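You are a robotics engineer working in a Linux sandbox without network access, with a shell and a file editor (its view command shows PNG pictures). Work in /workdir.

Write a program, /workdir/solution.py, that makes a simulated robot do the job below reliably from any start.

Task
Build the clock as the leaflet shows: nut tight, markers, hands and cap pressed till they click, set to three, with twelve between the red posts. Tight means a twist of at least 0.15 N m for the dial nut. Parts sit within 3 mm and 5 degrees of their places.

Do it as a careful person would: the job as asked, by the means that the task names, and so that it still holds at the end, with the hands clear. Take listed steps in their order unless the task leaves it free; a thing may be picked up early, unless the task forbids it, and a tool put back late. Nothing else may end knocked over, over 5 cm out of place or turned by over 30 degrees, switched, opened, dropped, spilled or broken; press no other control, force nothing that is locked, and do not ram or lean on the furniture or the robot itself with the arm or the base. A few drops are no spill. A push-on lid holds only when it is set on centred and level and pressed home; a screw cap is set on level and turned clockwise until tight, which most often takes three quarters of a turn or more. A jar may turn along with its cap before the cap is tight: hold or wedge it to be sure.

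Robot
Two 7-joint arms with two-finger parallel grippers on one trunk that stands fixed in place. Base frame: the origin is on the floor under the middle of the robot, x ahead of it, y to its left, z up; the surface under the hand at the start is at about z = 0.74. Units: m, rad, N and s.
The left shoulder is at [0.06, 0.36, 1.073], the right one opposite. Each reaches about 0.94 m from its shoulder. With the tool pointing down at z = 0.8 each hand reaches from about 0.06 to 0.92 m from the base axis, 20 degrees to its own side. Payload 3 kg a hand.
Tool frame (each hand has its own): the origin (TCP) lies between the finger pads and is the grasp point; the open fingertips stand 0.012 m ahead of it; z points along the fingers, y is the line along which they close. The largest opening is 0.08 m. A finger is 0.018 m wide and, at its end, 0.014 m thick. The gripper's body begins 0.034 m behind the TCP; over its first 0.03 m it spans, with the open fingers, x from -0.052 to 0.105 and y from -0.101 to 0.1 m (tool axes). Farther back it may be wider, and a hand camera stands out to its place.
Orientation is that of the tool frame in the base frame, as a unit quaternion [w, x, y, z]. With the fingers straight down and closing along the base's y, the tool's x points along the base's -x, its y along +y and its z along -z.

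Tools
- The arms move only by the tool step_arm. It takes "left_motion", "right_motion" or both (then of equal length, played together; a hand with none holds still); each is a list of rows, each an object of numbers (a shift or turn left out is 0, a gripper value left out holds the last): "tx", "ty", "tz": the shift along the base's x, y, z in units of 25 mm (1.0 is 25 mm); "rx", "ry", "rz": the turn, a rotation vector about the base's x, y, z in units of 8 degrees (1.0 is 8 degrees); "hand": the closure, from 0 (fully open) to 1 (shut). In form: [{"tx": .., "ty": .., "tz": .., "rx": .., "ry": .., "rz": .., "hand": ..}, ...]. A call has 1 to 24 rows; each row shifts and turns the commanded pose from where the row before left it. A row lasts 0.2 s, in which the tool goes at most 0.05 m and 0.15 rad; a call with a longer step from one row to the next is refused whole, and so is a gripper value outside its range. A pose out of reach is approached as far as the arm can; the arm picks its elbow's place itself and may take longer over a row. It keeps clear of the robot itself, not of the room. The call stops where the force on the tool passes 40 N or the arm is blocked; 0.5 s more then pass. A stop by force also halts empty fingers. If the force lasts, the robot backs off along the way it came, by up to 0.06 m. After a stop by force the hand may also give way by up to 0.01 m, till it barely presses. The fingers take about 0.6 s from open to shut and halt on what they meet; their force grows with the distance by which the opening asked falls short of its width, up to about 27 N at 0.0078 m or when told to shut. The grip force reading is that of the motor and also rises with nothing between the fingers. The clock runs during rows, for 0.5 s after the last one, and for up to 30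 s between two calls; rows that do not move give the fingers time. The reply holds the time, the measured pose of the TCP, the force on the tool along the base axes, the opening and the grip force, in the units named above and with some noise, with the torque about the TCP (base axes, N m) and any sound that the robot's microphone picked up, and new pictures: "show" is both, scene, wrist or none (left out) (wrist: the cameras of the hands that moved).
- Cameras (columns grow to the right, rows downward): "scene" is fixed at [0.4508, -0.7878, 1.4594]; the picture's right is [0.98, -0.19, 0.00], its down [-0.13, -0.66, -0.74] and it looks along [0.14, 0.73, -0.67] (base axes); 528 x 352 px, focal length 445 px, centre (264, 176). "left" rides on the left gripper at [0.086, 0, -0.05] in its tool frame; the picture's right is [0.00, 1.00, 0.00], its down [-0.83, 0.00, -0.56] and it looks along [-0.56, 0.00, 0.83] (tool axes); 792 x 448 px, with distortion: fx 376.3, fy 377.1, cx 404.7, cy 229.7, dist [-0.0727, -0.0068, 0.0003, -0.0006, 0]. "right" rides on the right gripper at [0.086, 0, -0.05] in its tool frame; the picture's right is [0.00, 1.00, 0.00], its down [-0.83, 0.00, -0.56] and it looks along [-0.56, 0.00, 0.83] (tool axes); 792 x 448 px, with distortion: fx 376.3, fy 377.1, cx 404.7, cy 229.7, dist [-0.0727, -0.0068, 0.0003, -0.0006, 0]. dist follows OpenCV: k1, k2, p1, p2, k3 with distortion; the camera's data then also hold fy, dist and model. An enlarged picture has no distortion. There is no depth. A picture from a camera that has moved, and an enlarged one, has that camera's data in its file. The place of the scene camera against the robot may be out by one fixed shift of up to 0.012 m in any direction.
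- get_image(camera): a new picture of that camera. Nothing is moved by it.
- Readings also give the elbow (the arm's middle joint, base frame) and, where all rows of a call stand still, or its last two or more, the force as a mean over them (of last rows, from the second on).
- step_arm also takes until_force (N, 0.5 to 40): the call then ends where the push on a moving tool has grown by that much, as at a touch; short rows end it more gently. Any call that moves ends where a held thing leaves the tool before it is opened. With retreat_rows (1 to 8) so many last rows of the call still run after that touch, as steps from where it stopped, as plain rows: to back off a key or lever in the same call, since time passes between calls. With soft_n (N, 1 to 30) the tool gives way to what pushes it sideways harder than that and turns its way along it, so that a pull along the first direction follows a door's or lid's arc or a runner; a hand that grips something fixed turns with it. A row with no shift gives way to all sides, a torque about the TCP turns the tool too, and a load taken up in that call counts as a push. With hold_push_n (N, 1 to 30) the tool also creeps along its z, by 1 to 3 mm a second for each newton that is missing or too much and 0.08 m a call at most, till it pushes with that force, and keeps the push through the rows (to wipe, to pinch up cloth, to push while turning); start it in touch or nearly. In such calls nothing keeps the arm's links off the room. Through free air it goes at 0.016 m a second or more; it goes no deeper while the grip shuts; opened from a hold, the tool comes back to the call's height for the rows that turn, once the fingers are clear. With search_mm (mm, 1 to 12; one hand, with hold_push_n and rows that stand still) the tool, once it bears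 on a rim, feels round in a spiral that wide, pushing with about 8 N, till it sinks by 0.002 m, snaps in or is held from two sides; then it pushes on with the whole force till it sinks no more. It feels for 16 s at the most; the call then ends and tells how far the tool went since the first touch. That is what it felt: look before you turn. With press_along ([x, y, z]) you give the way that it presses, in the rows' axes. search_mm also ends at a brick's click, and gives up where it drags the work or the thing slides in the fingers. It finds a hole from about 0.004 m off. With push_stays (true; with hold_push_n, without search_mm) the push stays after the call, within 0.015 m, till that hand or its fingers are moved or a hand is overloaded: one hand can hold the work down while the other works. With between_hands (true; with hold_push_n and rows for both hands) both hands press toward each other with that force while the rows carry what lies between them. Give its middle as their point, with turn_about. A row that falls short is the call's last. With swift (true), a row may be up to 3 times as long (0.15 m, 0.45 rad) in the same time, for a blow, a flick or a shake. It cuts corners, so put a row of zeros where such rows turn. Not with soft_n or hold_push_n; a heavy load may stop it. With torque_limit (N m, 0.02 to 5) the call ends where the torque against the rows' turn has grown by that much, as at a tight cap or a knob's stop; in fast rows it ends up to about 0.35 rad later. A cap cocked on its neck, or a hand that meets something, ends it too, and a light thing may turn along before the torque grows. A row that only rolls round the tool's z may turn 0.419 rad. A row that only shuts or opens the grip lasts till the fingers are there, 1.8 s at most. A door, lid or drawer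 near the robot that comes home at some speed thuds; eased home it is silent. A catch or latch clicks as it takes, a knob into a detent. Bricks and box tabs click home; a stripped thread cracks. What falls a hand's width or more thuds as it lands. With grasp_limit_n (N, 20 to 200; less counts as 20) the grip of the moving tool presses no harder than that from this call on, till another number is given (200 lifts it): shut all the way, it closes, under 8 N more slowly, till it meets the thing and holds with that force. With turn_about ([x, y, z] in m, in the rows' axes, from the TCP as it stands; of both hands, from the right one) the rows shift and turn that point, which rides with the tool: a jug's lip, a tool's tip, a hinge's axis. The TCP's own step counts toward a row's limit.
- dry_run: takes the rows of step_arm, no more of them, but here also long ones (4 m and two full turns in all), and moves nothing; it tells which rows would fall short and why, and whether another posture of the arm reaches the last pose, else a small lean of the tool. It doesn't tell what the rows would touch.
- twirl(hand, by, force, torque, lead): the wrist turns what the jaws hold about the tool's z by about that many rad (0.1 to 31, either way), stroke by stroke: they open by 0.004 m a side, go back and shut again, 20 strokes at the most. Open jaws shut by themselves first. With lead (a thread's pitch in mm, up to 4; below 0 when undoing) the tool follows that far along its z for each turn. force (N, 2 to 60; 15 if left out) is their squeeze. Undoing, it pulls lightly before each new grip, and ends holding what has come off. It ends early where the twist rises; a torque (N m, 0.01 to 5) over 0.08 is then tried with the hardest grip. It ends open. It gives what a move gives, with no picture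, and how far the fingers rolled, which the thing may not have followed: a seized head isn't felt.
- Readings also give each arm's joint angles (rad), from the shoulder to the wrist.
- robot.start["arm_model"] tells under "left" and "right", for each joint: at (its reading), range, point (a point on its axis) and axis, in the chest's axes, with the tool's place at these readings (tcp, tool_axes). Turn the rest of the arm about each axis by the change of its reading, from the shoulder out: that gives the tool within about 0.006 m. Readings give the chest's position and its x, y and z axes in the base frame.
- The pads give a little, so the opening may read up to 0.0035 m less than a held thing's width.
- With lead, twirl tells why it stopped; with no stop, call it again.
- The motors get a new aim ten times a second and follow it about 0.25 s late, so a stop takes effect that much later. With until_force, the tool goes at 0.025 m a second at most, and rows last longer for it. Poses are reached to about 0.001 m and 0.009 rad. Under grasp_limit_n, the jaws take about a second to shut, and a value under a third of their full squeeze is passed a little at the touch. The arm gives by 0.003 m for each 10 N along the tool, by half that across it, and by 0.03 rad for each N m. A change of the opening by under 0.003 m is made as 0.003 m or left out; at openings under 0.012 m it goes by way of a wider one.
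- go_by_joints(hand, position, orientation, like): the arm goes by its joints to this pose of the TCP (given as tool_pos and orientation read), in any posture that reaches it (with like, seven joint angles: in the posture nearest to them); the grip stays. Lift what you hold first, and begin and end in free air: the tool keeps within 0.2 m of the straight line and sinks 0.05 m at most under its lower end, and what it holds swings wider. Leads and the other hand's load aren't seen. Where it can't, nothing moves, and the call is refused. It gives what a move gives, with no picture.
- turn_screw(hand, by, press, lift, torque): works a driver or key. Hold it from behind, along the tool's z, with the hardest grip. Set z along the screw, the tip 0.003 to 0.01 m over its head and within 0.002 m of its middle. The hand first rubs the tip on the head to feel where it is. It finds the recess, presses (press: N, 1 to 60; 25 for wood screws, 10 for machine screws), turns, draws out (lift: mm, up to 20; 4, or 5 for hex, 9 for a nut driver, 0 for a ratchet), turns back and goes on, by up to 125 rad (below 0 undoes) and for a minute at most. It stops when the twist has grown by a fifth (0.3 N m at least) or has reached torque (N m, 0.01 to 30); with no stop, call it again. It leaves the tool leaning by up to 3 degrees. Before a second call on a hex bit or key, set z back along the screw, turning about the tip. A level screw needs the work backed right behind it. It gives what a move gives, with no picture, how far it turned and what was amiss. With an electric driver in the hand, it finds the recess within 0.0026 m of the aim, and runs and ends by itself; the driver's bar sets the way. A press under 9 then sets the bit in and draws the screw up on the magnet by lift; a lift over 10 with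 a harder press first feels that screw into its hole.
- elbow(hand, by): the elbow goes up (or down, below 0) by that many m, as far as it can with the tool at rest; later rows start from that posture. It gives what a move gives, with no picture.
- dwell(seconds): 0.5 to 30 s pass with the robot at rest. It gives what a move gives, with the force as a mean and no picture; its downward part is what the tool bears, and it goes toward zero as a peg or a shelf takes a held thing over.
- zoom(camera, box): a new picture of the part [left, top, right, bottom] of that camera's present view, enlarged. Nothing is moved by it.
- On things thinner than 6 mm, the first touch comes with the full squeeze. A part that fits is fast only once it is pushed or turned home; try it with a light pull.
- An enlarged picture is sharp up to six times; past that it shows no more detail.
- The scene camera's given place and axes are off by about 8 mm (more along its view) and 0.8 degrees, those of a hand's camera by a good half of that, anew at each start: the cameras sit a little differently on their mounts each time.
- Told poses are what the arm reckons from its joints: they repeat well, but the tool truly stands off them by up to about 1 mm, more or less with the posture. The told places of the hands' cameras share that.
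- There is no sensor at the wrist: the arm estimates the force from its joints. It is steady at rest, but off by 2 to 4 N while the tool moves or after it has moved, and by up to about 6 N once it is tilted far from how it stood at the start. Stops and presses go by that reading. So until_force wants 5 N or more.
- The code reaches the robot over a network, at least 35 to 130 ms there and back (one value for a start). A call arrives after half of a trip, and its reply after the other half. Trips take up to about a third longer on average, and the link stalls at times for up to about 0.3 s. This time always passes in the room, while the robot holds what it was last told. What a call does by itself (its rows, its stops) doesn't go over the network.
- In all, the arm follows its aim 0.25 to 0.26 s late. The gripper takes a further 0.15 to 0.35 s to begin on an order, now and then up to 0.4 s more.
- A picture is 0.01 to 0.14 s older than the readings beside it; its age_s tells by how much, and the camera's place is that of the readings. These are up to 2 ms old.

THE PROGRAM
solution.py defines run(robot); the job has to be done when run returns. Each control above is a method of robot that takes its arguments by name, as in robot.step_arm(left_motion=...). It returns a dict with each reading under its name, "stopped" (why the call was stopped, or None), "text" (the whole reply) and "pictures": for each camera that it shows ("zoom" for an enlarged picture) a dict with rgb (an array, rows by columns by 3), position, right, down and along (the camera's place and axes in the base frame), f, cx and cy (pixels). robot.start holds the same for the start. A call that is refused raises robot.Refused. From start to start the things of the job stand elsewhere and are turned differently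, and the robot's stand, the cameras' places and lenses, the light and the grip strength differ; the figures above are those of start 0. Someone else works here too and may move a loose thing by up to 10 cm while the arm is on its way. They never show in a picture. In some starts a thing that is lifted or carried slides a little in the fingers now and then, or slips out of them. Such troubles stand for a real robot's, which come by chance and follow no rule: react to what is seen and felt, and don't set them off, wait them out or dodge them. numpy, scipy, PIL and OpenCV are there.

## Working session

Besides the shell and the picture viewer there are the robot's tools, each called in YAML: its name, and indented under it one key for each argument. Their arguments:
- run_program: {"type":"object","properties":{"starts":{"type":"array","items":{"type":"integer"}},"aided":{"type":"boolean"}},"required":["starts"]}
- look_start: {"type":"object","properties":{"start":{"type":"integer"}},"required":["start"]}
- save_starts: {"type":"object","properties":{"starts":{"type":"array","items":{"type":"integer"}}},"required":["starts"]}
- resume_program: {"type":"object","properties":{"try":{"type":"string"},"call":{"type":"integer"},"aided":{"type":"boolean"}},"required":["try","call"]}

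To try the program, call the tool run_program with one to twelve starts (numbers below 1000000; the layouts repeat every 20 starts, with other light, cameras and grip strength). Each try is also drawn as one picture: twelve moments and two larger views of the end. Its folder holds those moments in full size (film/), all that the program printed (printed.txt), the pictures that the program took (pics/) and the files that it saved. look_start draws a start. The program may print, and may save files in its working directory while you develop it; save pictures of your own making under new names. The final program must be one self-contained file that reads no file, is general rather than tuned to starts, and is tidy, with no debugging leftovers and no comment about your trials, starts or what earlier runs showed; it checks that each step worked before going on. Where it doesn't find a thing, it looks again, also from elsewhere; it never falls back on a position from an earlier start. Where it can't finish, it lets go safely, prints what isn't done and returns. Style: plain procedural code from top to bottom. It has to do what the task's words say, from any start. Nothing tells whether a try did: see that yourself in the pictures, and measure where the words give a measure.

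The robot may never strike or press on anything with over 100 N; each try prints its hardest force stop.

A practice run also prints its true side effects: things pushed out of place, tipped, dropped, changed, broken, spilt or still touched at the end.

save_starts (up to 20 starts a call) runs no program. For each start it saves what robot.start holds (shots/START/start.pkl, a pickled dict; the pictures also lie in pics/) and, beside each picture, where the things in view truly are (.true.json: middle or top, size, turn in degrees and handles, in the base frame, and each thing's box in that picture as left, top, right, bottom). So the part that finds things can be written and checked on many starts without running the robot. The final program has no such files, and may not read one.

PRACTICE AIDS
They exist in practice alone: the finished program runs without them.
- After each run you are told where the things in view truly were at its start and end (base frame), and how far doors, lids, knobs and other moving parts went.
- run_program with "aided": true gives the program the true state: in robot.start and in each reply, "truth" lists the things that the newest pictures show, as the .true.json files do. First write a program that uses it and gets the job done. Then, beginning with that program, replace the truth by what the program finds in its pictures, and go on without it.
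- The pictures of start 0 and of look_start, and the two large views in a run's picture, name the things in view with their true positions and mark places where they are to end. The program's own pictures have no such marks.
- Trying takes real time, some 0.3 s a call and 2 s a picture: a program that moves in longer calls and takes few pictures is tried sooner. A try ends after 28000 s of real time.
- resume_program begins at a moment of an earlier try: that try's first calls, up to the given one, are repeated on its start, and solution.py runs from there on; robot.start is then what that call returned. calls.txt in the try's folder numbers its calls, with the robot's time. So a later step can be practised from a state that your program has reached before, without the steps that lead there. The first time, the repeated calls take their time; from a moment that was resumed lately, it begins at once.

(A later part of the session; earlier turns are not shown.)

```bash
cd /workdir && cat dev/p4_handle.py dev/p5_movement.py
```

```text
# ---------------------------------------------------------------- getting about and looking around

CARRY = 140 * MM  # the height above the table at which the tool travels
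PARKING = {"left": (0.5, 0.35, 1.2), "right": (0.36, -0.44, 1.05)}
LOOKOUTS = {"left": ((0.53, 0.17, 1.02, 22), (0.42, 0.17, 1.02, 22), (0.6, 0.2, 1.02, 15), (0.48, -0.04, 1.04, 22)),
            "right": ((0.51, -0.3, 1.08, 22), (0.42, -0.33, 1.02, 22), (0.6, -0.35, 1.02, 15), (0.48, -0.1, 1.04, 22))}
CALIBRATION_VIEWS = ((-70, 12, 0.22), (0, -8, 0.27), (0, 18, 0.2), (80, 25, 0.2), (160, 12, 0.22))  # yaw, pitch, range


def other(hand):
    return HANDS[hand == "left"]


def rise(hand):
    """Straight up to the travelling height."""
    for _ in range(2):
        short = W.table + CARRY - W.aim[hand][2]
        if short > 3 * MM:
            lift(hand, short, 0.2)


def swing(hand, goal):
    """Turns the tool on the spot by the last joint alone, and sets the elbow upright over the arm."""
    joints, angle = reading(hand, "joint angles"), azimuth(hand, goal)
    like = [-SIDE[hand] * angle, joints[1], 0.0, joints[3], 0.0, joints[5], SIDE[hand] * (goal[3] - angle)]
    x, y, z, w = Rotation.from_matrix(tool_frame(goal)[:3, :3]).as_quat().tolist()
    try:
        reply = note(W.robot.go_by_joints(hand=hand, position=goal[:3].tolist(), orientation=[w, x, y, z],
                                          like=[float(joint) for joint in like]))
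    except W.robot.Refused:
        print("   swing refused", hand, goal, joints)
        move(hand, goal)
        return
    W.aim[hand] = goal.copy()
    if reply["stopped"]:
        W.aim[hand] = pose_now(hand)
        raise Trouble(f"a turn was stopped: {reply['stopped']}")


def cross(hand, goal):
    """A move high above the table. Big turns by rows would swing the elbow out, so they are left to the wrist."""
    unturned = goal.copy()
    unturned[3] = W.aim[hand][3] + azimuth(hand, goal) - azimuth(hand, W.aim[hand])
    small = abs(goal[3] - unturned[3]) < 50 * DEG
    if small or np.abs(unturned - W.aim[hand]).max() > 2 * MM:
        move(hand, goal if small else unturned)
    if abs(reading(hand, "joint angles")[2]) > 0.3:
        high = raised(goal, max(0.0, W.table + 0.22 - goal[2]))
        move(hand, raised(W.aim[hand], high[2] - goal[2]))
        swing(hand, high)
        move(hand, goal)
    elif not small:
        swing(hand, goal)


def park(hand):
    goal = pose_at(PARKING[hand])
    if np.abs(W.aim[hand] - goal).max() > 0.02:
        rise(hand)
        cross(hand, goal)


def travel(hand, goal):
    """Up, across and down to a tool pose, with the other hand out of the way."""
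    park(other(hand))
    if apart(goal, W.aim[hand]) > 15 * MM or np.abs(goal[3:] - W.aim[hand][3:]).max() > 10 * DEG:
        rise(hand)
        cross(hand, raised(goal, max(0.0, W.table + CARRY - goal[2])))
        if goal[2] > W.table + CARRY - MM:
            return
    move(hand, goal)


def lookout(hand, index):
    *position, pitch = LOOKOUTS[hand][index]
    return pose_at(position, 0.0, pitch * DEG)


def look_around(hand):
    """Yields wide pictures of the table: the latest ones first, then new ones from place after place."""
    yield from sorted(W.views[::-1], key=lambda view: view.hand != hand)[:4]
    for looker in (hand, other(hand)):
        for index in range(len(LOOKOUTS[looker])):
            travel(looker, lookout(looker, index))
            W.views.append(wide_view(looker))
            yield W.views[-1]


def calibration_marks(view):
    """The panel's holes for the right camera, the markers in their rack for the left one."""
    if view.hand == "right":
        panel = find_panel(view, W.table + PANEL_ON_BLOCK)
        if panel is None:
            return [], []
        outlines = [partial(hole_outline, hole_kind(hour)) for hour in range(12)]
        return outlines, place(panel, hole_places())
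    markers = [(name, pose) for name in ("small marker", "large marker") for pose in find_parts(view, name)]
    middle = np.median([pose[:3, 3] for _, pose in markers] or [np.zeros(3)], 0)
    markers = [(name, pose) for name, pose in markers if apart(pose[:3, 3], middle) < 0.13]
    if len(markers) < 6:
        return [], []
    pixels = project(view, [pose[:3, 3] for _, pose in markers])
    return ([partial(round_outline, PARTS[name]) for name, _ in markers],
            on_level(view, pixels, W.table + PARTS["small marker"].top))


def calibrate(hand):
    """Finds how a camera really sits on its hand, by looking at the same marks from all round."""
    for index in (0, 1, 0, 2, 3):
        W.mount[hand] = W.told_mount[hand]
        travel(hand, lookout(hand, index))
        overview = wide_view(hand)
        outlines, marks = calibration_marks(overview)
        if not outlines:
            continue
        views = []
        for yaw, pitch, distance in CALIBRATION_VIEWS:
            yaw = yaw if hand == "right" else -yaw - 20
            travel(hand, viewpoint(hand, np.mean(marks, 0), distance, yaw * DEG, pitch * DEG))
            views.append(close_view(hand, marks, 25 * MM))
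        marks, spread = solve_mount(views, outlines, marks, size_known=hand == "right")
        if spread < 0.5 * MM:
            W.mount_doubt[hand] = 1.5 * MM
            overview.camera = overview.tool @ W.mount[hand]
            W.views.append(overview)
            if hand == "right":
                W.table = marks[0, 2] - PANEL_ON_BLOCK
            return
    raise Trouble(f"the {hand} camera could not be calibrated")


# ---------------------------------------------------------------- gripping and feeling

def touch_down(hand, z, force=6.0, step=1.0 * MM):
    """Lowers the tool slowly to the height z. Returns whether it touched something on the way."""
    goal = raised(W.aim[hand], z - W.aim[hand][2])
    return play(lines({hand: goal}, step / 0.2), until_force=force) is not None


def grip(hand, width):
    """Shuts the jaws. Returns whether they stand as on a thing of this width."""
    set_jaws(hand, 0)
    return width - 4.5 * MM < opening(hand) < width + 1.5 * MM


def hold(hand, name, pose):
    """Notes that the jaws have gripped a thing that stands at this pose."""
    W.held = SimpleNamespace(hand=hand, name=name, pose=inverse(tool_now(hand)) @ pose, opening=opening(hand),
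                             give=1.3 * MM if name == "rubber washer" else 2.5 * MM, spoiled=False)


def let_go(room=10 * MM):
    hand, W.held = W.held.hand, None
    set_jaws(hand, opening(hand) + room)
    lift(hand, 30 * MM)


def push(hand, force, seconds=1.6, **options):
    """Presses along the tool with this force."""
    note(W.robot.step_arm(**{hand + "_motion": [row()] * round(seconds / 0.2)}, hold_push_n=force, **options))
    W.aim[hand] = pose_now(hand)


def clearance(pose, floor):
    """How far the hand's body and camera stay from the clock and from a level floor at this tool pose."""
    body = [(x, y, -34) for x in (-33, -11, 11, 33) for y in np.linspace(-101, 101, 15)]
    camera = [(x, y, -34) for x in (-52, 52, 70, 88, 105) for y in (-40, -20, 0, 20, 40)]
    points = place(tool_frame(pose), np.array(body + camera) * MM)
    local = place(inverse(W.cradle), points)
    level = np.abs(local[:, :2]).max(1)
    return min(points[:, 2].min() - floor, *(np.maximum(level - half, local[:, 2] - top).min()
                                             for half, top in ((103 * MM, 64 * MM), (82 * MM, 70 * MM), (14 * MM, 98 * MM))))


def yaw_choices(hand, position, yaws):
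    """The given yaws and their full turns that the wrist can take at this place, nearest to neutral first."""
    choices = [wrap(yaw) + turns * 2 * np.pi for yaw in yaws for turns in (-1, 0, 1)]
    return sorted((yaw for yaw in choices if spare_roll(hand, pose_at(position, yaw)) > 8 * DEG), key=abs)


# ---------------------------------------------------------------- the movement

def cradle_guesses(hand):
    if W.cradle is not None:
        yield W.cradle
    for view in look_around(hand):
        rough = find_cradle(view)
        if rough is not None:
            yield rough


def measure_cradle(hand):
    """Takes a close look at the cradle, and looks around for it if it is not where it was. What it bears moves with it."""
    for rough in cradle_guesses(hand):
        travel(hand, viewpoint(hand, rough[:3, 3] + 30 * MM * UP, 0.27, 0.0, 15 * DEG))
        view = close_view(hand, place(rough, [(x, y, SEAT) for x in (-0.1, 0.1) for y in (-0.1, 0.1)]), 20 * MM)
        start = upright(np.r_[rough[:2, 3], W.table], bearing(rough[:, 0]))
        pose = search([view], cradle_outline, turned(start, np.arange(-4, 5) * DEG), 8 * MM, MM)[0]
        pose, seen = fit([view], cradle_outline, pose, doubts(2 * MM, 0.3 * MM, 2 * DEG), 1.5 * MM)
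        print("   cradle", pose[:3, 3] * 1000, round(bearing(pose[:, 0]) / DEG, 1), round(seen, 2))
        if seen > 0.5:
            W.cradle = pose
            W.movement = pose @ frame(POCKET_FLOOR * UP)
            W.panel = pose @ frame((SEAT + PANEL_THICKNESS) * UP)
            return
    raise Trouble("the cradle was not found")


def measure_movement(hand, rough):
    """The movement's pose from two sides, or None."""
    views = []
    for yaw in (-45, 45):
        travel(hand, viewpoint(hand, rough[:3, 3] + 20 * MM * UP, 0.2, yaw * DEG, 5 * DEG))
        views.append(close_view(hand, rough[:3, 3] + 20 * MM * UP, 60 * MM))
    pose, seen = fit_movement(views, rough)
    print("   movement", pose[:3, 3] * 1000, turn_vector(pose[:3, :3]) / DEG, round(seen, 2))
    return pose if seen > 0.65 else None


def take_movement(hand, pose):
    """Grips the movement by its bush; the jaws close along its lean, which sets it upright."""
    lean, yaw = lean_of(pose), bearing(pose[:, 0])
    yaws = bearing(pose[:, 2]) + np.array([-90, 90]) * DEG if lean > 4 * DEG else np.arange(0, 360, 15) * DEG
    change = bearing(W.cradle[:, 0]) - yaw
    options = [(max(abs(first), abs(second)), first) for first in yaw_choices(hand, pose[:3, 3], yaws)
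               for second in yaw_choices(hand, W.cradle[:3, 3], [first + change])]
    if not options:
        raise Trouble("the wrist cannot turn the movement to the notch")
    tips = CASE_HEIGHT + 6 * MM + 18 * MM * np.tan(lean)
    goal = pose_at(place(pose, [0, 0, tips + 4 * MM]) + (FINGERTIP - 4 * MM) * UP, min(options)[1])
    set_jaws(hand, 26 * MM)
    travel(hand, raised(goal, 45 * MM))
    view = close_view(hand, pose[:3, 3] + 20 * MM * UP, 50 * MM)
    seen = fit([view], movement_outline, pose, doubts(2 * MM), 2 * MM)[1]
    if seen < 0.55 or touch_down(hand, goal[2], step=3 * MM) or not grip(hand, 2 * SHAFT[0][0]):
        raise Trouble("the movement could not be gripped")
    hold(hand, "movement", upright(goal[:3] - (tips + FINGERTIP) * UP, yaw))
    move(hand, raised(goal, 30 * MM), 0.05)
    rise(hand)


def measure_held_movement():
    """Measures again how the movement sits in the jaws."""
    hand, held = W.held.hand, W.held.pose
    view = close_view(hand, place(tool_now(hand) @ held, [0, 0, 20 * MM]), 50 * MM)
    poses = turned(view.tool @ held, np.arange(-12, 13, 3) * DEG)
    pose = search([view], movement_outline, poses, 8 * MM, MM, view.tool[:3, [0, 2]].T)[0]
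    pose, seen = fit([view], movement_outline, pose, doubts(2 * MM, 3 * MM, 5 * DEG, 4 * DEG), 2 * MM)
    change = inverse(view.tool @ held) @ pose
    print("   held movement", change[:3, 3] * 1000, turn_vector(change[:3, :3]) / DEG, round(seen, 2))
    if seen > 0.5:
        W.held.pose = inverse(view.tool) @ pose


def tool_for(goal):
    """The tool pose that brings the held thing to this pose."""
    hand = W.held.hand
    pose = tool_pose(goal @ inverse(W.held.pose), 0.0)
    choices = yaw_choices(hand, pose[:3], [pose[3]])
    pose[3] = min(choices, key=lambda yaw: abs(yaw - W.aim[hand][3])) if choices else pose[3]
    return pose


def locate_movement(hand):
    for view in look_around(hand):
        for rough in find_movements(view):
            pose = measure_movement(hand, rough)
            if pose is not None:
                return pose
    raise Trouble("the movement was not found")


def in_pocket(pose):
    off = inverse(W.movement) @ pose
    return np.linalg.norm(off[:3, 3]) < 2.5 * MM and np.linalg.norm(turn_vector(off[:3, :3])) < 4 * DEG


def lower_movement():
    """Lays the held movement into the cradle's pocket, with its hanger in the notch on the red side."""
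    hand = W.held.hand
    measure_held_movement()
    travel(hand, raised(tool_for(W.movement), 40 * MM))
    view = close_view(hand, place(W.cradle, [(x, y, SEAT) for x in (-0.1, 0.1) for y in (-0.1, 0.1)]), 20 * MM)
    corners = [(x, y, z) for x in (-32 * MM, 50 * MM) for y in (-32 * MM, 32 * MM) for z in (0, CASE_HEIGHT)]
    hide(view, place(view.tool @ W.held.pose, corners))
    pose = search([view], cradle_outline, [W.cradle], 4 * MM, MM)[0]
    pose, seen = fit([view], cradle_outline, pose, doubts(MM, yaw=DEG), 1.5 * MM)
    print("   cradle again", (pose - W.cradle)[:3, 3] * 1000, round(seen, 2))
    if seen < 0.55 or apart(pose[:3, 3], W.cradle[:3, 3]) > 2 * MM:
        raise Trouble("the cradle is not where it was")
    measure_held_movement()
    goal = tool_for(W.movement)
    move(hand, raised(goal, 9 * MM), 0.1)
    touch_down(hand, goal[2] - 4 * MM)
    print("   movement down", (pose_now(hand) - goal)[:3] * 1000)
    let_go()


def seat_movement():
    hand = "right"
    if W.cradle is None:
        measure_cradle(hand)
    pose = locate_movement(hand) if W.held is None else None
    for _ in range(3):
        if W.held is None:
            if in_pocket(pose):
                W.lost = None
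                return
            take_movement(hand, pose)
        lower_movement()
        pose = measure_movement(hand, W.movement)
        if pose is None:
            raise Trouble("the movement is not in the cradle")
    raise Trouble("the movement does not sit in its pocket")
```

```bash
cd /workdir && cat dev/p6_parts.py
```

```text
# ---------------------------------------------------------------- finding and picking up the round parts

def part_size(part):
    return part.blade[-1][0] if len(part.blade) else part.radius


def part_doubts(part, level, height):
    return doubts(level, height, 3 * DEG if len(part.blade) else 0.0)


def part_corners(part, pose, margin=0.0):
    """Points round a part's body and round the end of its pin."""
    rings = [ring(part.radius + margin, z, 12) for z in (margin, -part.height - margin)]
    return place(pose, np.vstack(rings + [ring(part.pin_radius, -part.height - part.pin, 12)])[:, :3])


def hide_part(view, part, pose, margin=MM):
    hide(view, part_corners(part, pose, margin))
    if len(part.blade):
        hide(view, place(pose, [(x, side * (y + margin), -part.height) for x, y in [(0, 4 * MM), *part.blade] for side in (-1, 1)]))


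def over_clock(point, half=PANEL_HALF):
    return np.abs(place(inverse(W.panel), point)[:2]).max() < half


def examine(hand, name, spot):
    """Looks from two sides for a part that lies in any way near a spot. Returns its pose, or None."""
    part, views = PARTS[name], []
    inward = np.clip(bearing(W.cradle[:3, 3] - spot), -45 * DEG, 45 * DEG)
    for yaw in (inward - 45 * DEG, inward + 45 * DEG):
        pose = viewpoint(hand, spot, 0.2, yaw, 15 * DEG)
        hand = hand if spare_reach(hand, pose) > 0 or views else other(hand)
        travel(hand, viewpoint(hand, spot, 0.2, yaw, 15 * DEG))
        views.append(close_view(hand, spot, part_size(part) + 18 * MM))
    pose, seen = fit_stray(views, name, spot)
    tint = all(tint_fits(view, name, pose) for view in views)
    print("   stray", name, spot * 1000, middle_of(part, pose) * 1000, round(lean_of(pose) / DEG), round(bearing(-pose[:, 2]) / DEG), round(seen, 2), tint)
    return pose if seen > 0.7 and tint else None


def strays(hand, name, view, near):
    """Yields the poses of parts that have fallen or been moved, beginning with those nearest to a point."""
    part = PARTS[name]
    on_panel = W.panel[2, 3] + part.height / 2
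    spots = [middle_of(part, pose) for pose in find_parts(view, name, on_panel + part.height / 2 + part.pin)]
    spots = [spot for spot in spots if over_clock(spot)]
    for spot in find_patches(view, name, W.table + BOARD + part.height):
        higher = on_level(view, project(view, spot), on_panel)
        spots.append(higher if W.panel_seated and over_clock(higher) else spot)
    done = [(hole_point(hour), 11 * MM) for hour in W.filled]
    done += [(W.panel[:3, 3], 25 * MM)] * (name in ("large marker", "small marker", "minute hand"))
    for spot in sorted(spots, key=lambda spot: apart(spot, near))[:12 + len(done)]:
        if spot[0] < W.cradle[0, 3] + 135 * MM and all(apart(spot, point) > reach for point, reach in done + W.dismissed):
            W.dismissed.append((spot, 10 * MM))
            pose = examine(hand, name, spot)
            if pose is not None and all(apart(pose[:3, 3], point) > 4 * MM for point, _ in done):
                yield pose


def sightings(name, hand):
    """Yields rough poses of loose parts of this kind: near where one was lost or put, then as laid out, then anywhere."""
    spot, W.lost, W.dismissed, views = W.lost, None, [], []
    for yaw in (0, 45 * DEG, -45 * DEG) if spot is not None else ():
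        pose = viewpoint(hand, np.r_[spot[:2], W.table + 30 * MM], 0.27, yaw, 22 * DEG)
        if spare_reach(hand, pose) > 0:
            travel(hand, pose)
            view = wide_view(hand)
            yield from (pose for pose in strays(hand, name, view, spot))
    for view in look_around(hand):
        views.append(view)
        yield from sorted(find_parts(view, name), key=lambda pose: apart(pose[:3, 3], shoulder(hand)))
    for view in views:
        yield from strays(view.hand, name, view, W.cradle[:3, 3] if spot is None else spot)


def measure_part(hand, name, rough, yaw):
    """Comes down over an upright part, looking at it from two heights. Returns its pose, or None if it is not there."""
    part, pose, views = PARTS[name], rough, []
    outline = partial(round_outline, part)
    for height, span in ((max(W.table + CARRY - rough[2, 3], 80 * MM), 12 * MM), (FINGERTIP + 22 * MM, 6 * MM)):
        travel(hand, pose_at(pose[:3, 3] + height * UP, yaw))
        views.append(close_view(hand, place(pose, [(0, 0, 0), (part_size(part), 0, 0)]), part.radius + span + 4 * MM))
        pose = search(views[-1:], outline, [pose], span, 0.5 * MM)[0]
        doubt = part_doubts(part, MM, 0) + doubts(ray=along_ray(views[-1], pose[:3, 3], 3 * MM))
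        pose, seen = fit(views[-1:], outline, pose, doubt)
        if seen < 0.5:
            print("   not there", name, pose[:3, 3] * 1000, round(seen, 2))
            return None
    pose, seen = fit(views, outline, pose, part_doubts(part, 2 * MM, 3 * MM), 2 * MM)
    print("   part", name, pose[:3, 3] * 1000, round(seen, 2))
    return pose if seen > (0.7 if len(part.blade) else 0.6) and any(tint_fits(view, name, pose) for view in views) else None


def is_upright(part, pose):
    return lean_of(pose) < 9 * DEG or (part.bore and not len(part.blade) and lean_of(pose) > 171 * DEG)


def grip_pose(part, pose, yaw, pitch=0.0):
    """The tool pose for gripping a part. A lying one is taken at the pads' edge, so that its foot stands out."""
    if is_upright(part, pose) and not pitch:
        return pose_at(middle_of(part, pose) + (part.height / 2 + FINGERTIP - part.grip) * UP, yaw)
    goal = pose_at(np.zeros(3), yaw, pitch)
    axes, middle = tool_frame(goal)[:3, :3], middle_of(part, pose)
    x = -7 * MM * np.sign(pitch) if pitch else -5.5 * MM * (pose[:3, 2] @ axes[:, 0])
    above = middle[2] - part_corners(part, pose)[:, 2].min() - min(MM, part.height / 8)
    depth = (min(above, 8 * MM) - (9 * MM - abs(x)) * abs(np.sin(pitch))) / np.cos(pitch)
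    goal[:3] = middle - axes @ [x, 0, FINGERTIP - depth]
    return goal


def finger_room(part, pose, yaw):
    """How far the open fingers stay from the clock's side or, on top of it, from what is mounted there."""
    middle = middle_of(part, pose)
    fingers = [middle + side * (part.radius + 12 * MM) * heading(yaw + np.pi / 2) for side in (-1, 1)]
    if not over_clock(middle):
        return min(np.abs(place(inverse(W.cradle), finger)[:2]).max() for finger in fingers) - POST[1] - 9 * MM
    things = [(hole_point(hour), PARTS[hole_kind(hour)].radius) for hour in W.filled] + [(W.panel[:3, 3], 11 * MM)]
    return min(apart(finger, point) - radius - 11 * MM for finger in fingers for point, radius in things)


def plan_grip(hand, name, pose, pointing=None):
    """The best yaw and pitch of the tool for gripping a part, or None if the hand cannot get at it."""
    part, position, options = PARTS[name], pose[:3, 3], []
    floor = part_corners(part, pose)[:, 2].min()
    blade, lying = bearing(pose[:, 0]), 9 * DEG < lean_of(pose) < 171 * DEG
    best_yaw = blade if len(part.blade) else bearing(-pose[:, 2]) if lying else 0.0
    for yaw in yaw_choices(hand, position, best_yaw + np.arange(0, 360, 180 if len(part.blade) else 15) * DEG):
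        cost = abs(yaw) + 20 * sum(np.cos(2 * (yaw - tried)) > 0.7 for point, tried in W.failed_grips if apart(point, position) < 8 * MM)
        if lying and not len(part.blade):
            cost += {0: 0, 180: 5, 90: 9, 270: 9}.get(round((yaw - best_yaw) / DEG) % 360, 12)
        if pointing is not None and not yaw_choices(hand, W.cradle[:3, 3], [yaw + pointing - blade]):
            cost += 30
        for pitch in np.array([0, 15, -15, 30, 40]) * DEG:
            goal = grip_pose(part, pose, yaw, pitch)
            short = max(0, 4 * MM - clearance(goal, floor)) + max(0, -finger_room(part, pose, yaw))
            if spare_reach(hand, goal) > 5 * MM:
                options.append((cost + 5 * short / MM + 13 * bool(pitch) + abs(pitch), yaw, pitch))
    return min(options)[1:] if options else None


def take_part(hand, name, pose, goal):
    """Comes down on a part with open jaws, grips it and lifts it."""
    part = PARTS[name]
    move(hand, raised(goal, part.grip + 5 * MM), 0.1)
    touched = touch_down(hand, goal[2], step=2 * MM)
    if touched and part.height > 5 * MM:
        lift(hand, 0.7 * MM)
    if pose_now(hand)[2] < goal[2] + part.grip / 2:
        set_jaws(hand, 2 * part.radius - 3 * MM if name == "rubber washer" else 0)
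    if not min(2 * part.radius, part.height + part.pin + 20 * MM * bool(part.bore)) - 3 * MM < opening(hand) < 2 * part.radius + 4 * MM:
        W.failed_grips.append((pose[:3, 3], goal[3]))
        W.lost = pose[:3, 3]
        raise Trouble(f"the {name} could not be gripped")
    hold(hand, name, pose)
    W.held.pose[1, 3] -= middle_of(part, W.held.pose)[1]
    print("   grip", W.held.pose[:3, 3] * 1000, round(goal[3] / DEG), touched)
    move(hand, raised(W.aim[hand], 10 * MM), 0.025)
    rise(hand)


def set_down():
    """Stands the held part on a free spot, as upright as the wrist can manage, to be taken anew. Washers and hands go back
    where they were laid out. The others go on the panel's near edge, where the hand has room to lean far over."""
    hand, name, held = W.held.hand, W.held.name, W.held.pose
    part, pitch = PARTS[name], np.arctan2(held[0, 2], -held[2, 2])
    if W.panel_seated and part.height > 5 * MM and not len(part.blade):
        panel = square(W.panel)
        spot = place(panel, [-81 * MM, SIDE[hand] * 52 * MM, 0])
        pitch = 90 * DEG if abs(pitch) > 100 * DEG and abs(wrap(pitch - 140 * DEG)) < 90 * DEG else pitch * (pitch > -45 * DEG)
        yaw = bearing(panel[:, 0]) - SIDE[hand] * np.pi * (pitch > 20 * DEG)
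    else:
        home = W.homes.get(name, upright(place(square(W.cradle), [-0.15, 0, part.height])))
        spot, pitch = place(home, -part.height * UP), np.clip(pitch, -20 * DEG, 40 * DEG)
        yaws = bearing(home[:, 0]) + np.array([0, np.pi]) if len(part.blade) else np.arange(0, 360, 30) * DEG
        yaw = max(yaw_choices(hand, spot, yaws), key=lambda yaw: min(clearance(pose_at(spot + 10 * MM * UP, yaw, pitch), 0), 4 * MM))
    goal = pose_at(np.zeros(3), yaw, pitch)
    pose = tool_frame(goal) @ held
    goal[:3] = spot - np.r_[middle_of(part, pose)[:2], part_corners(part, pose)[:, 2].min()]
    above = np.r_[goal[:2], W.table + CARRY]
    travel(hand, pose_at(above, yaw))
    move(hand, pose_at(above, yaw, pitch))
    move(hand, raised(goal, 12 * MM), 0.1)
    touch_down(hand, goal[2] - 5 * MM, step=1.5 * MM)
    print("   set down", round(pitch / DEG), (pose_now(hand) - goal)[:3] * 1000)
    let_go()
    rise(hand)
    move(hand, pose_at(W.aim[hand][:3], yaw))
    W.lost = spot


def try_to_take(name, hand, pose, pointing):
    """Takes a sighted part. If it lies badly or out of this hand's reach, it is set down in a better way instead."""
    part = PARTS[name]
    taker = hand if plan_grip(hand, name, pose, pointing) else other(hand)
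    plan = plan_grip(taker, name, pose, pointing)
    if plan is None:
        return
    yaw, pitch = plan
    set_jaws(taker, 2 * part.radius + 10 * MM)
    direct = is_upright(part, pose) and not pitch
    if direct:
        rough = upright(middle_of(part, pose) + part.height / 2 * UP, bearing(pose[:, 0]))
        pose = measure_part(taker, name, rough, yaw)
        if pose is None:
            return
        yaw += wrap(bearing(pose[:, 0]) - bearing(rough[:, 0]))
        if not over_clock(pose[:3, 3], POST[1]):
            W.homes.setdefault(name, pose)
    else:
        print("   plan", taker, round(yaw / DEG), round(pitch / DEG))
        above = np.r_[grip_pose(part, pose, yaw, pitch)[:2], W.table + CARRY]
        travel(taker, pose_at(above, yaw))
        move(taker, pose_at(above, yaw, pitch))
    take_part(taker, name, pose, grip_pose(part, pose, yaw, pitch))
    if abs(W.held.pose[1, 2]) > 0.2 and not len(part.blade):
        W.held.pose = inverse(tool_now(taker)) @ frame(middle_of(part, tool_now(taker) @ W.held.pose) + part.height / 2 * UP)
    if taker != hand or not direct:
        set_down()


def fetch(name, hand, pointing=None):
    """Gets a part of this kind upright into the hand, unless it is still there from an earlier attempt."""
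    if W.held is not None and W.held.spoiled:
        set_down()
    missing = []
    for _ in range(8):
        for pose in sightings(name, hand) if W.held is None else ():
            if all(apart(pose[:3, 3], point) > 5 * MM for point in missing):
                for view in W.views:
                    hide_part(view, PARTS[name], pose, 4 * MM)
                try_to_take(name, hand, pose, pointing)
                if W.held is None and W.lost is None:
                    missing.append(pose[:3, 3])
                    W.views.clear()
                break
        else:
            break
    if W.held is None:
        raise Trouble(f"the {name} was not found")


def measure_held(view):
    """Measures again how the part sits in the jaws, in which it may have slid, and masks it in the picture."""
    part, held = PARTS[W.held.name], W.held.pose
    outline, axes, pivot = partial(round_outline, part), view.tool[:3, :3], -part.height / 2 * UP
    poses = [tipped(view.tool @ held, angle * DEG * axes[:, 1], pivot) for angle in range(-28, 29, 4)]
    pose = search([view], outline, poses, 8 * MM, 0.4 * MM, [axes[:, 2], np.zeros(3)])[0]
    doubt = np.diag([0.8 * MM, 0.4 * MM, 2 * MM, 0, 6 * DEG, 3 * DEG * bool(len(part.blade))]) @ np.kron(np.eye(2), axes.T)
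    pose, seen = fit([view], outline, pose, doubt, 0.7 * MM)
    again = inverse(view.tool) @ pose
    shift, spin = middle_of(part, again) - middle_of(part, held), turn_vector(again[:3, :3] @ held[:3, :3].T)
    if np.hypot(shift[0], shift[2]) < 1.6 * MM and abs(spin[1]) < 9 * DEG:
        doubt = doubts(2 * MM, 0.1 * MM, 3 * DEG * bool(len(part.blade)), axes=axes)
        pose, seen = fit([view], outline, view.tool @ held, doubt, MM)
        again = inverse(view.tool) @ pose
        again[0, 3] = (again[0, 3] + held[0, 3]) / 2
        print("   held", (again - held)[:3, 3] * 1000, round(seen, 2))
    else:
        print("   SLID", shift * 1000, spin / DEG, round(seen, 2))
    if seen < 0.3:
        W.held.spoiled = True
        raise Trouble(f"the {W.held.name} is not to be made out in the fingers")
    W.held.pose = again
    hide_part(view, part, pose)


def tool_with(position, yaw):
    """The tool pose at this yaw that has the held part upright, with the middle of its foot at a position."""
    pose = pose_at(np.zeros(3), yaw)
    axis = (tool_frame(pose) @ W.held.pose)[:3, 2]
    pose[4:] = np.cross(axis, UP)[:2] / np.sinc(np.arccos(np.clip(axis[2], -1, 1)) / np.pi)
    pose[:3] = position - place(tool_frame(pose) @ W.held.pose, [0, 0, -PARTS[W.held.name].height])
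    return pose


def held_point():
    return place(tool_now(W.held.hand), W.held.pose[:3, 3])
```

```bash
cd /workdir && cat dev/p6b_mount.py
```

```text
# ---------------------------------------------------------------- keeping track of the clock, whose cradle is loose

def shaft_point(height):
    return place(W.movement, [0, 0, height])


def hole_point(hour):
    return place(W.panel, hole_places()[hour])


def seat_point(name):
    """Where the middle of a part's foot belongs."""
    return hole_point(W.hour) if PARTS[name].pin else shaft_point(SEATS[name])


def hand_for(point, preferred="left"):
    if W.held is not None:
        return W.held.hand
    return preferred if spare_reach(preferred, pose_at(point + 14 * MM * UP)) > 15 * MM else other(preferred)


def follow_clock(pose, former):
    """Moves all that is known of the clock on the table as one of its parts was seen to have moved."""
    change = upright(np.r_[pose[:2, 3], 0], bearing(pose[:, 0])) @ inverse(upright(np.r_[former[:2, 3], 0], bearing(former[:, 0])))
    W.cradle, W.movement, W.panel = change @ W.cradle, change @ W.movement, change @ W.panel


def measure_dial(view):
    pose = search([view], dial_outline, turned(W.panel, np.arange(-3, 4) * DEG), 8 * MM, 0.7 * MM)[0]
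    pose, seen = fit([view], dial_outline, pose, doubts(2 * MM, MM, DEG))
    print("   dial", (pose - W.panel)[:3, 3] * 1000, round(seen, 2))
    if seen < 0.5:
        raise Trouble("the panel is not where it was")
    follow_clock(pose, W.panel)
    W.panel = pose


def measure_shaft(views, covered):
    outline = partial(shaft_outline, above=covered)
    pose = search(views, outline, [W.movement], 5 * MM, 0.4 * MM)[0]
    pose, seen = fit(views, outline, pose, doubts(MM, 0.3 * MM), 0.6 * MM)
    print("   shaft", (pose - W.movement)[:3, 3] * 1000, round(seen, 2))
    if seen < 0.45:
        raise Trouble("the shaft is not where it was")
    follow_clock(pose, W.movement)


def part_at(hand, name, pointing=None, higher=0.0):
    """Looks whether a part stands on its seat or a few millimetres above it. Returns the pose of its foot, or None."""
    part = PARTS[name]
    outline = partial(round_outline, part)
    for yaw in (0, -60 * DEG):
        travel(hand, pose_at(seat_point(name) + (60 * MM + higher) * UP, yaw))
        if W.panel_seated:
            measure_dial(close_view(hand, seat_point(name), 85 * MM))
        foot = seat_point(name) + higher * UP
        tip = place(upright(foot, pointing or 0.0), [part_size(part), 0, 0])
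        view = close_view(hand, [foot, foot + 30 * MM * UP, tip], part.radius + 10 * MM)
        if SEATS.get(name, 1) < SEATS["minute hand"]:
            measure_shaft([view], SEATS[name] + higher + part.height + 2 * MM)
        foot = seat_point(name) + higher * UP
        poses = [upright(foot + (part.height + up) * UP, pointing or 0.0) for up in np.arange(-1.5 * MM, 5 * MM, 0.4 * MM)]
        pose = search([view], outline, poses, 1.2 * MM, 0.4 * MM, [heading(yaw + np.pi / 2), np.zeros(3)])[0]
        if len(part.blade):
            pose = search([view], outline, turned(pose, np.arange(-180, 180) * DEG), 0, 0.4 * MM)[0]
        pose, seen = fit([view], outline, pose, part_doubts(part, 0.3 * MM, MM), 0.7 * MM)
        print("   sits", (pose[:3, 3] - foot - part.height * UP) * 1000, round(wrap(bearing(pose[:, 0]) - (pointing or 0)) / DEG, 1), round(seen, 2))
        if seen > 0.45 and tint_fits(view, name, pose):
            return pose @ frame(-part.height * UP)
    return None


def already_there(hand, name, pointing=None):
    """Whether an earlier attempt has left the part in its place."""
    there = W.attempt > 0 and W.held is None and part_at(hand, name, pointing) is not None
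    W.lost = None if there else W.lost
    return there


# ---------------------------------------------------------------- putting parts on the shaft

def blade_yaw(pointing):
    """The tool's yaw over the clock at which the held hand points this way."""
    hand = W.held.hand
    yaw = pointing - bearing((TOOL_DOWN @ W.held.pose[:3, :3])[:, 0])
    choices = [wrap(yaw) + turns * 2 * np.pi for turns in (-1, 0, 1)]
    return max(choices, key=lambda choice: spare_roll(hand, pose_at(W.movement[:3, 3], choice)))


def over_shaft(seat, pointing=None):
    """Brings the held part just over the shaft's tip, measuring both. Returns the tool pose that has it on its seat."""
    hand, part, views = W.held.hand, PARTS[W.held.name], []
    yaw = 0.0 if pointing is None else blade_yaw(pointing)
    aside = max((yaw - 50 * DEG, yaw + 50 * DEG), key=lambda look: spare_roll(hand, pose_at(W.movement[:3, 3], look)))
    for look in (aside, yaw):
        beside = 13 * MM * bool(len(part.blade)) * heading(look + np.pi / 2)
        (move if views else travel)(hand, tool_with(shaft_point(SHAFT[-1][1]) + 12 * MM * UP + beside, look))
        tip = place(tool_now(hand) @ W.held.pose, [part_size(part), 0, -part.height])
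        views.append(close_view(hand, [shaft_point(seat), held_point(), tip], part.radius + 7 * MM))
        measure_held(views[-1])
    measure_shaft(views, seat)
    yaw = 0.0 if pointing is None else blade_yaw(pointing)
    move(hand, tool_with(shaft_point(SHAFT[-1][1] + 2.5 * MM), yaw), 0.05)
    return tool_with(shaft_point(seat), yaw)


def slide_on(hand, goal, slack):
    """Lowers the held part to within some slack of its seat, feeling for the opening where it bears on a rim."""
    for _ in range(3):
        touch_down(hand, goal[2] - 2.5 * MM, step=1.5 * MM)
        print("   down", (pose_now(hand) - goal)[:3] * 1000)
        if pose_now(hand)[2] < goal[2] + slack:
            return
        push(hand, 8, search_mm=2.5)
        print("   searched", (pose_now(hand) - goal)[:3] * 1000)
        if pose_now(hand)[2] < goal[2] + slack:
            return
        if apart(pose_now(hand), goal) > 4 * MM:
            break
    rise(hand)
    measure_held(close_view(hand, held_point(), 25 * MM))
    W.held.spoiled = W.attempt % 2 == 1
    raise Trouble(f"the {W.held.name} does not go on")


def press_with_fingers(hand, name, force):
    """Presses on a part's top with the fingertips, which stand to both sides of the shaft if it goes through."""
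    part = PARTS[name]
    pose = pose_at(seat_point(name) + (part.height + FINGERTIP) * UP)
    set_jaws(hand, 6 * MM if len(part.blade) else 3 * part.bore)
    travel(hand, raised(pose, 8 * MM))
    touch_down(hand, pose[2] - 3 * MM)
    push(hand, force)
    print("   top press", (pose_now(hand) - pose)[:3] * 1000, W.clicks)
    lift(hand, 30 * MM)


def fit_washer(name):
    hand = hand_for(shaft_point(SHAFT[-1][1]))
    if not already_there(hand, name):
        fetch(name, hand)
        slide_on(hand, over_shaft(SEATS[name]), 4 * MM)
        let_go()
    for _ in range(2):
        pose = part_at(hand, name)
        if pose is not None and pose[2, 3] < seat_point(name)[2] + 2.5 * MM:
            return
        press_with_fingers(hand, name, 6)
    W.lost = seat_point(name)
    raise Trouble(f"the {name} does not lie flat in its place")


def nut_is_tight(hand):
    """Whether a short further turn meets a twist well over the one asked for."""
    width = 2 * PARTS["dial nut"].radius
    if spare_roll(hand, W.aim[hand] - np.r_[0, 0, 0, 30 * DEG, 0, 0]) < 0:
        move(hand, W.aim[hand] + np.r_[0, 0, 0, 45 * DEG, 0, 0])
    gripped, start = grip(hand, width), W.aim[hand].copy()
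    stopped = play({hand: [start - np.r_[0, 0, 0, angle, 0, 0] for angle in np.arange(3, 16, 3) * DEG]}, torque_limit=NUT_TWIST)
    print("   twist", round((pose_now(hand) - start)[3] / DEG, 1), bool(stopped))
    set_jaws(hand, width + 10 * MM)
    return gripped and stopped is not None and "torque" in stopped


def tighten_nut():
    hand, name = hand_for(shaft_point(SHAFT[-1][1])), "dial nut"
    part = PARTS[name]
    pose = (part_at(hand, name, higher=4 * MM) if W.attempt and W.held is None else None)
    pose = part_at(hand, name) if pose is None and W.attempt and W.held is None else pose
    if pose is None:
        fetch(name, hand)
        slide_on(hand, over_shaft(SEATS[name]), 8.2 * MM)
        slid, W.held = W.held.pose[2, 3] > FINGERTIP - part.grip + 2 * MM, None
        if slid:
            set_jaws(hand, 2 * part.radius + 10 * MM)
            lift(hand, 30 * MM)
            pose = part_at(hand, name, higher=4 * MM)
    if pose is not None:
        set_jaws(hand, 2 * part.radius + 10 * MM)
        move(hand, grip_pose(part, frame(part.height * UP) @ pose, W.aim[hand][3]), 0.03)
    W.lost = None
    for _ in range(6):
        stopped = note(W.robot.twirl(hand=hand, by=31, force=15, torque=NUT_TWIST, lead=NUT_PITCH / MM))["stopped"]
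        follow_wrist(hand)
        if stopped and nut_is_tight(hand):
            break
    else:
        raise Trouble("the dial nut does not come tight")
    lift(hand, 30 * MM)
    pose = part_at(hand, name)
    if pose is None or pose[2, 3] > seat_point(name)[2] + 2 * MM:
        raise Trouble("the dial nut is not down on its washer")


def click_home(hand, name, pointing=None):
    """Presses the held part home, and then with the fingertips if no click was heard."""
    if W.held is not None:
        push(hand, 20)
        print("   pushed", W.clicks)
        let_go()
    for force in (28, 34):
        if W.clicks:
            return
        if part_at(hand, name, pointing) is None:
            W.lost = seat_point(name)
            raise Trouble(f"the {name} is not in its place")
        press_with_fingers(hand, name, force)
    if not W.clicks:
        raise Trouble(f"the {name} does not click")


def pointing_to(hour):
    return bearing(W.cradle[:, 0]) - hour * np.pi / 6


def set_hand(hand, name, hour):
    """Checks where a mounted hand points, and turns it by its hub if it is off. Returns whether it was right."""
    part = PARTS[name]
    for attempt in range(4):
        pose = part_at(hand, name, pointing_to(hour))
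        if pose is None:
            break
        error = wrap(pointing_to(hour) - bearing(pose[:, 0]))
        if abs(error) < 2.5 * DEG:
            return attempt == 0
        yaws = yaw_choices(hand, pose[:3, 3], bearing(pose[:, 0]) + np.array([0, np.pi]))
        yaw = max(yaws, key=lambda yaw: min(spare_roll(hand, pose_at(pose[:3, 3], yaw + by)) for by in (0, error)))
        goal = grip_pose(part, frame((part.height + MM) * UP) @ pose, yaw)
        set_jaws(hand, 2 * part.radius + 8 * MM)
        travel(hand, raised(goal, 30 * MM))
        touch_down(hand, goal[2], step=3 * MM)
        grip(hand, 2 * part.radius)
        play(lines({hand: W.aim[hand] + np.r_[0, 0, 0, error, 0, 0]}, 0.03), torque_limit=0.25)
        set_jaws(hand, 2 * part.radius + 8 * MM)
        lift(hand, 30 * MM)
    raise Trouble(f"the {name} does not point as it should")


def fit_hand(name, preferred, hour):
    hand = hand_for(shaft_point(SHAFT[-1][1]), preferred)
    if not already_there(hand, name, pointing_to(hour)):
        fetch(name, hand, pointing_to(hour))
        slide_on(hand, over_shaft(SEATS[name], pointing_to(hour)), 3 * MM)
    click_home(hand, name, pointing_to(hour))
    set_hand(hand, name, hour)


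def fit_cap():
    hand, name = hand_for(shaft_point(SHAFT[-1][1])), "cap"
    if not already_there(hand, name):
        fetch(name, hand)
        slide_on(hand, over_shaft(SEATS[name]), 2.2 * MM)
    click_home(hand, name)


# ---------------------------------------------------------------- the markers

def over_hole(hour):
    """Brings the held marker just over its hole, measuring both. Returns the tool pose that has it on its seat."""
    hand, part = W.held.hand, PARTS[W.held.name]
    travel(hand, tool_with(hole_point(hour) + 60 * MM * UP, 0.0))
    view = close_view(hand, hole_point(hour), 70 * MM)
    hide_part(view, part, view.tool @ W.held.pose, 3 * MM)
    measure_dial(view)
    move(hand, tool_with(hole_point(hour) + (part.pin + 10 * MM) * UP, 0.0))
    view = close_view(hand, [hole_point(hour), held_point()], 14 * MM)
    measure_held(view)
    outline = partial(hole_outline, hole_kind(hour))
    hole = search([view], outline, [upright(hole_point(hour))], 2 * MM, 0.3 * MM)[0]
    hole, seen = fit([view], outline, hole, doubts(MM, 0.3 * MM), 0.6 * MM)
    print("   hole", hour, (hole[:3, 3] - hole_point(hour)) * 1000, round(seen, 2))
    middle = (hole[:3, 3] + hole_point(hour)) / 2 if seen > 0.45 else hole_point(hour)
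    move(hand, tool_with(middle + (part.pin + 2 * MM) * UP, 0.0), 0.03)
    return tool_with(middle, 0.0)


def set_marker(name):
    """Sets a marker into one of the empty holes of its size, the farthest first: those may need the right hand."""
    if W.attempt == 0:
        empty = [hour for hour in range(12) if hole_kind(hour) == name and hour not in W.filled]
        W.hour = max(empty, key=lambda hour: apart(hole_point(hour), shoulder("left")))
    hand = hand_for(hole_point(W.hour))
    if not already_there(hand, name):
        fetch(name, hand)
        slide_on(hand, over_hole(W.hour), 3.5 * MM)
    click_home(hand, name)
    W.filled.add(W.hour)
```

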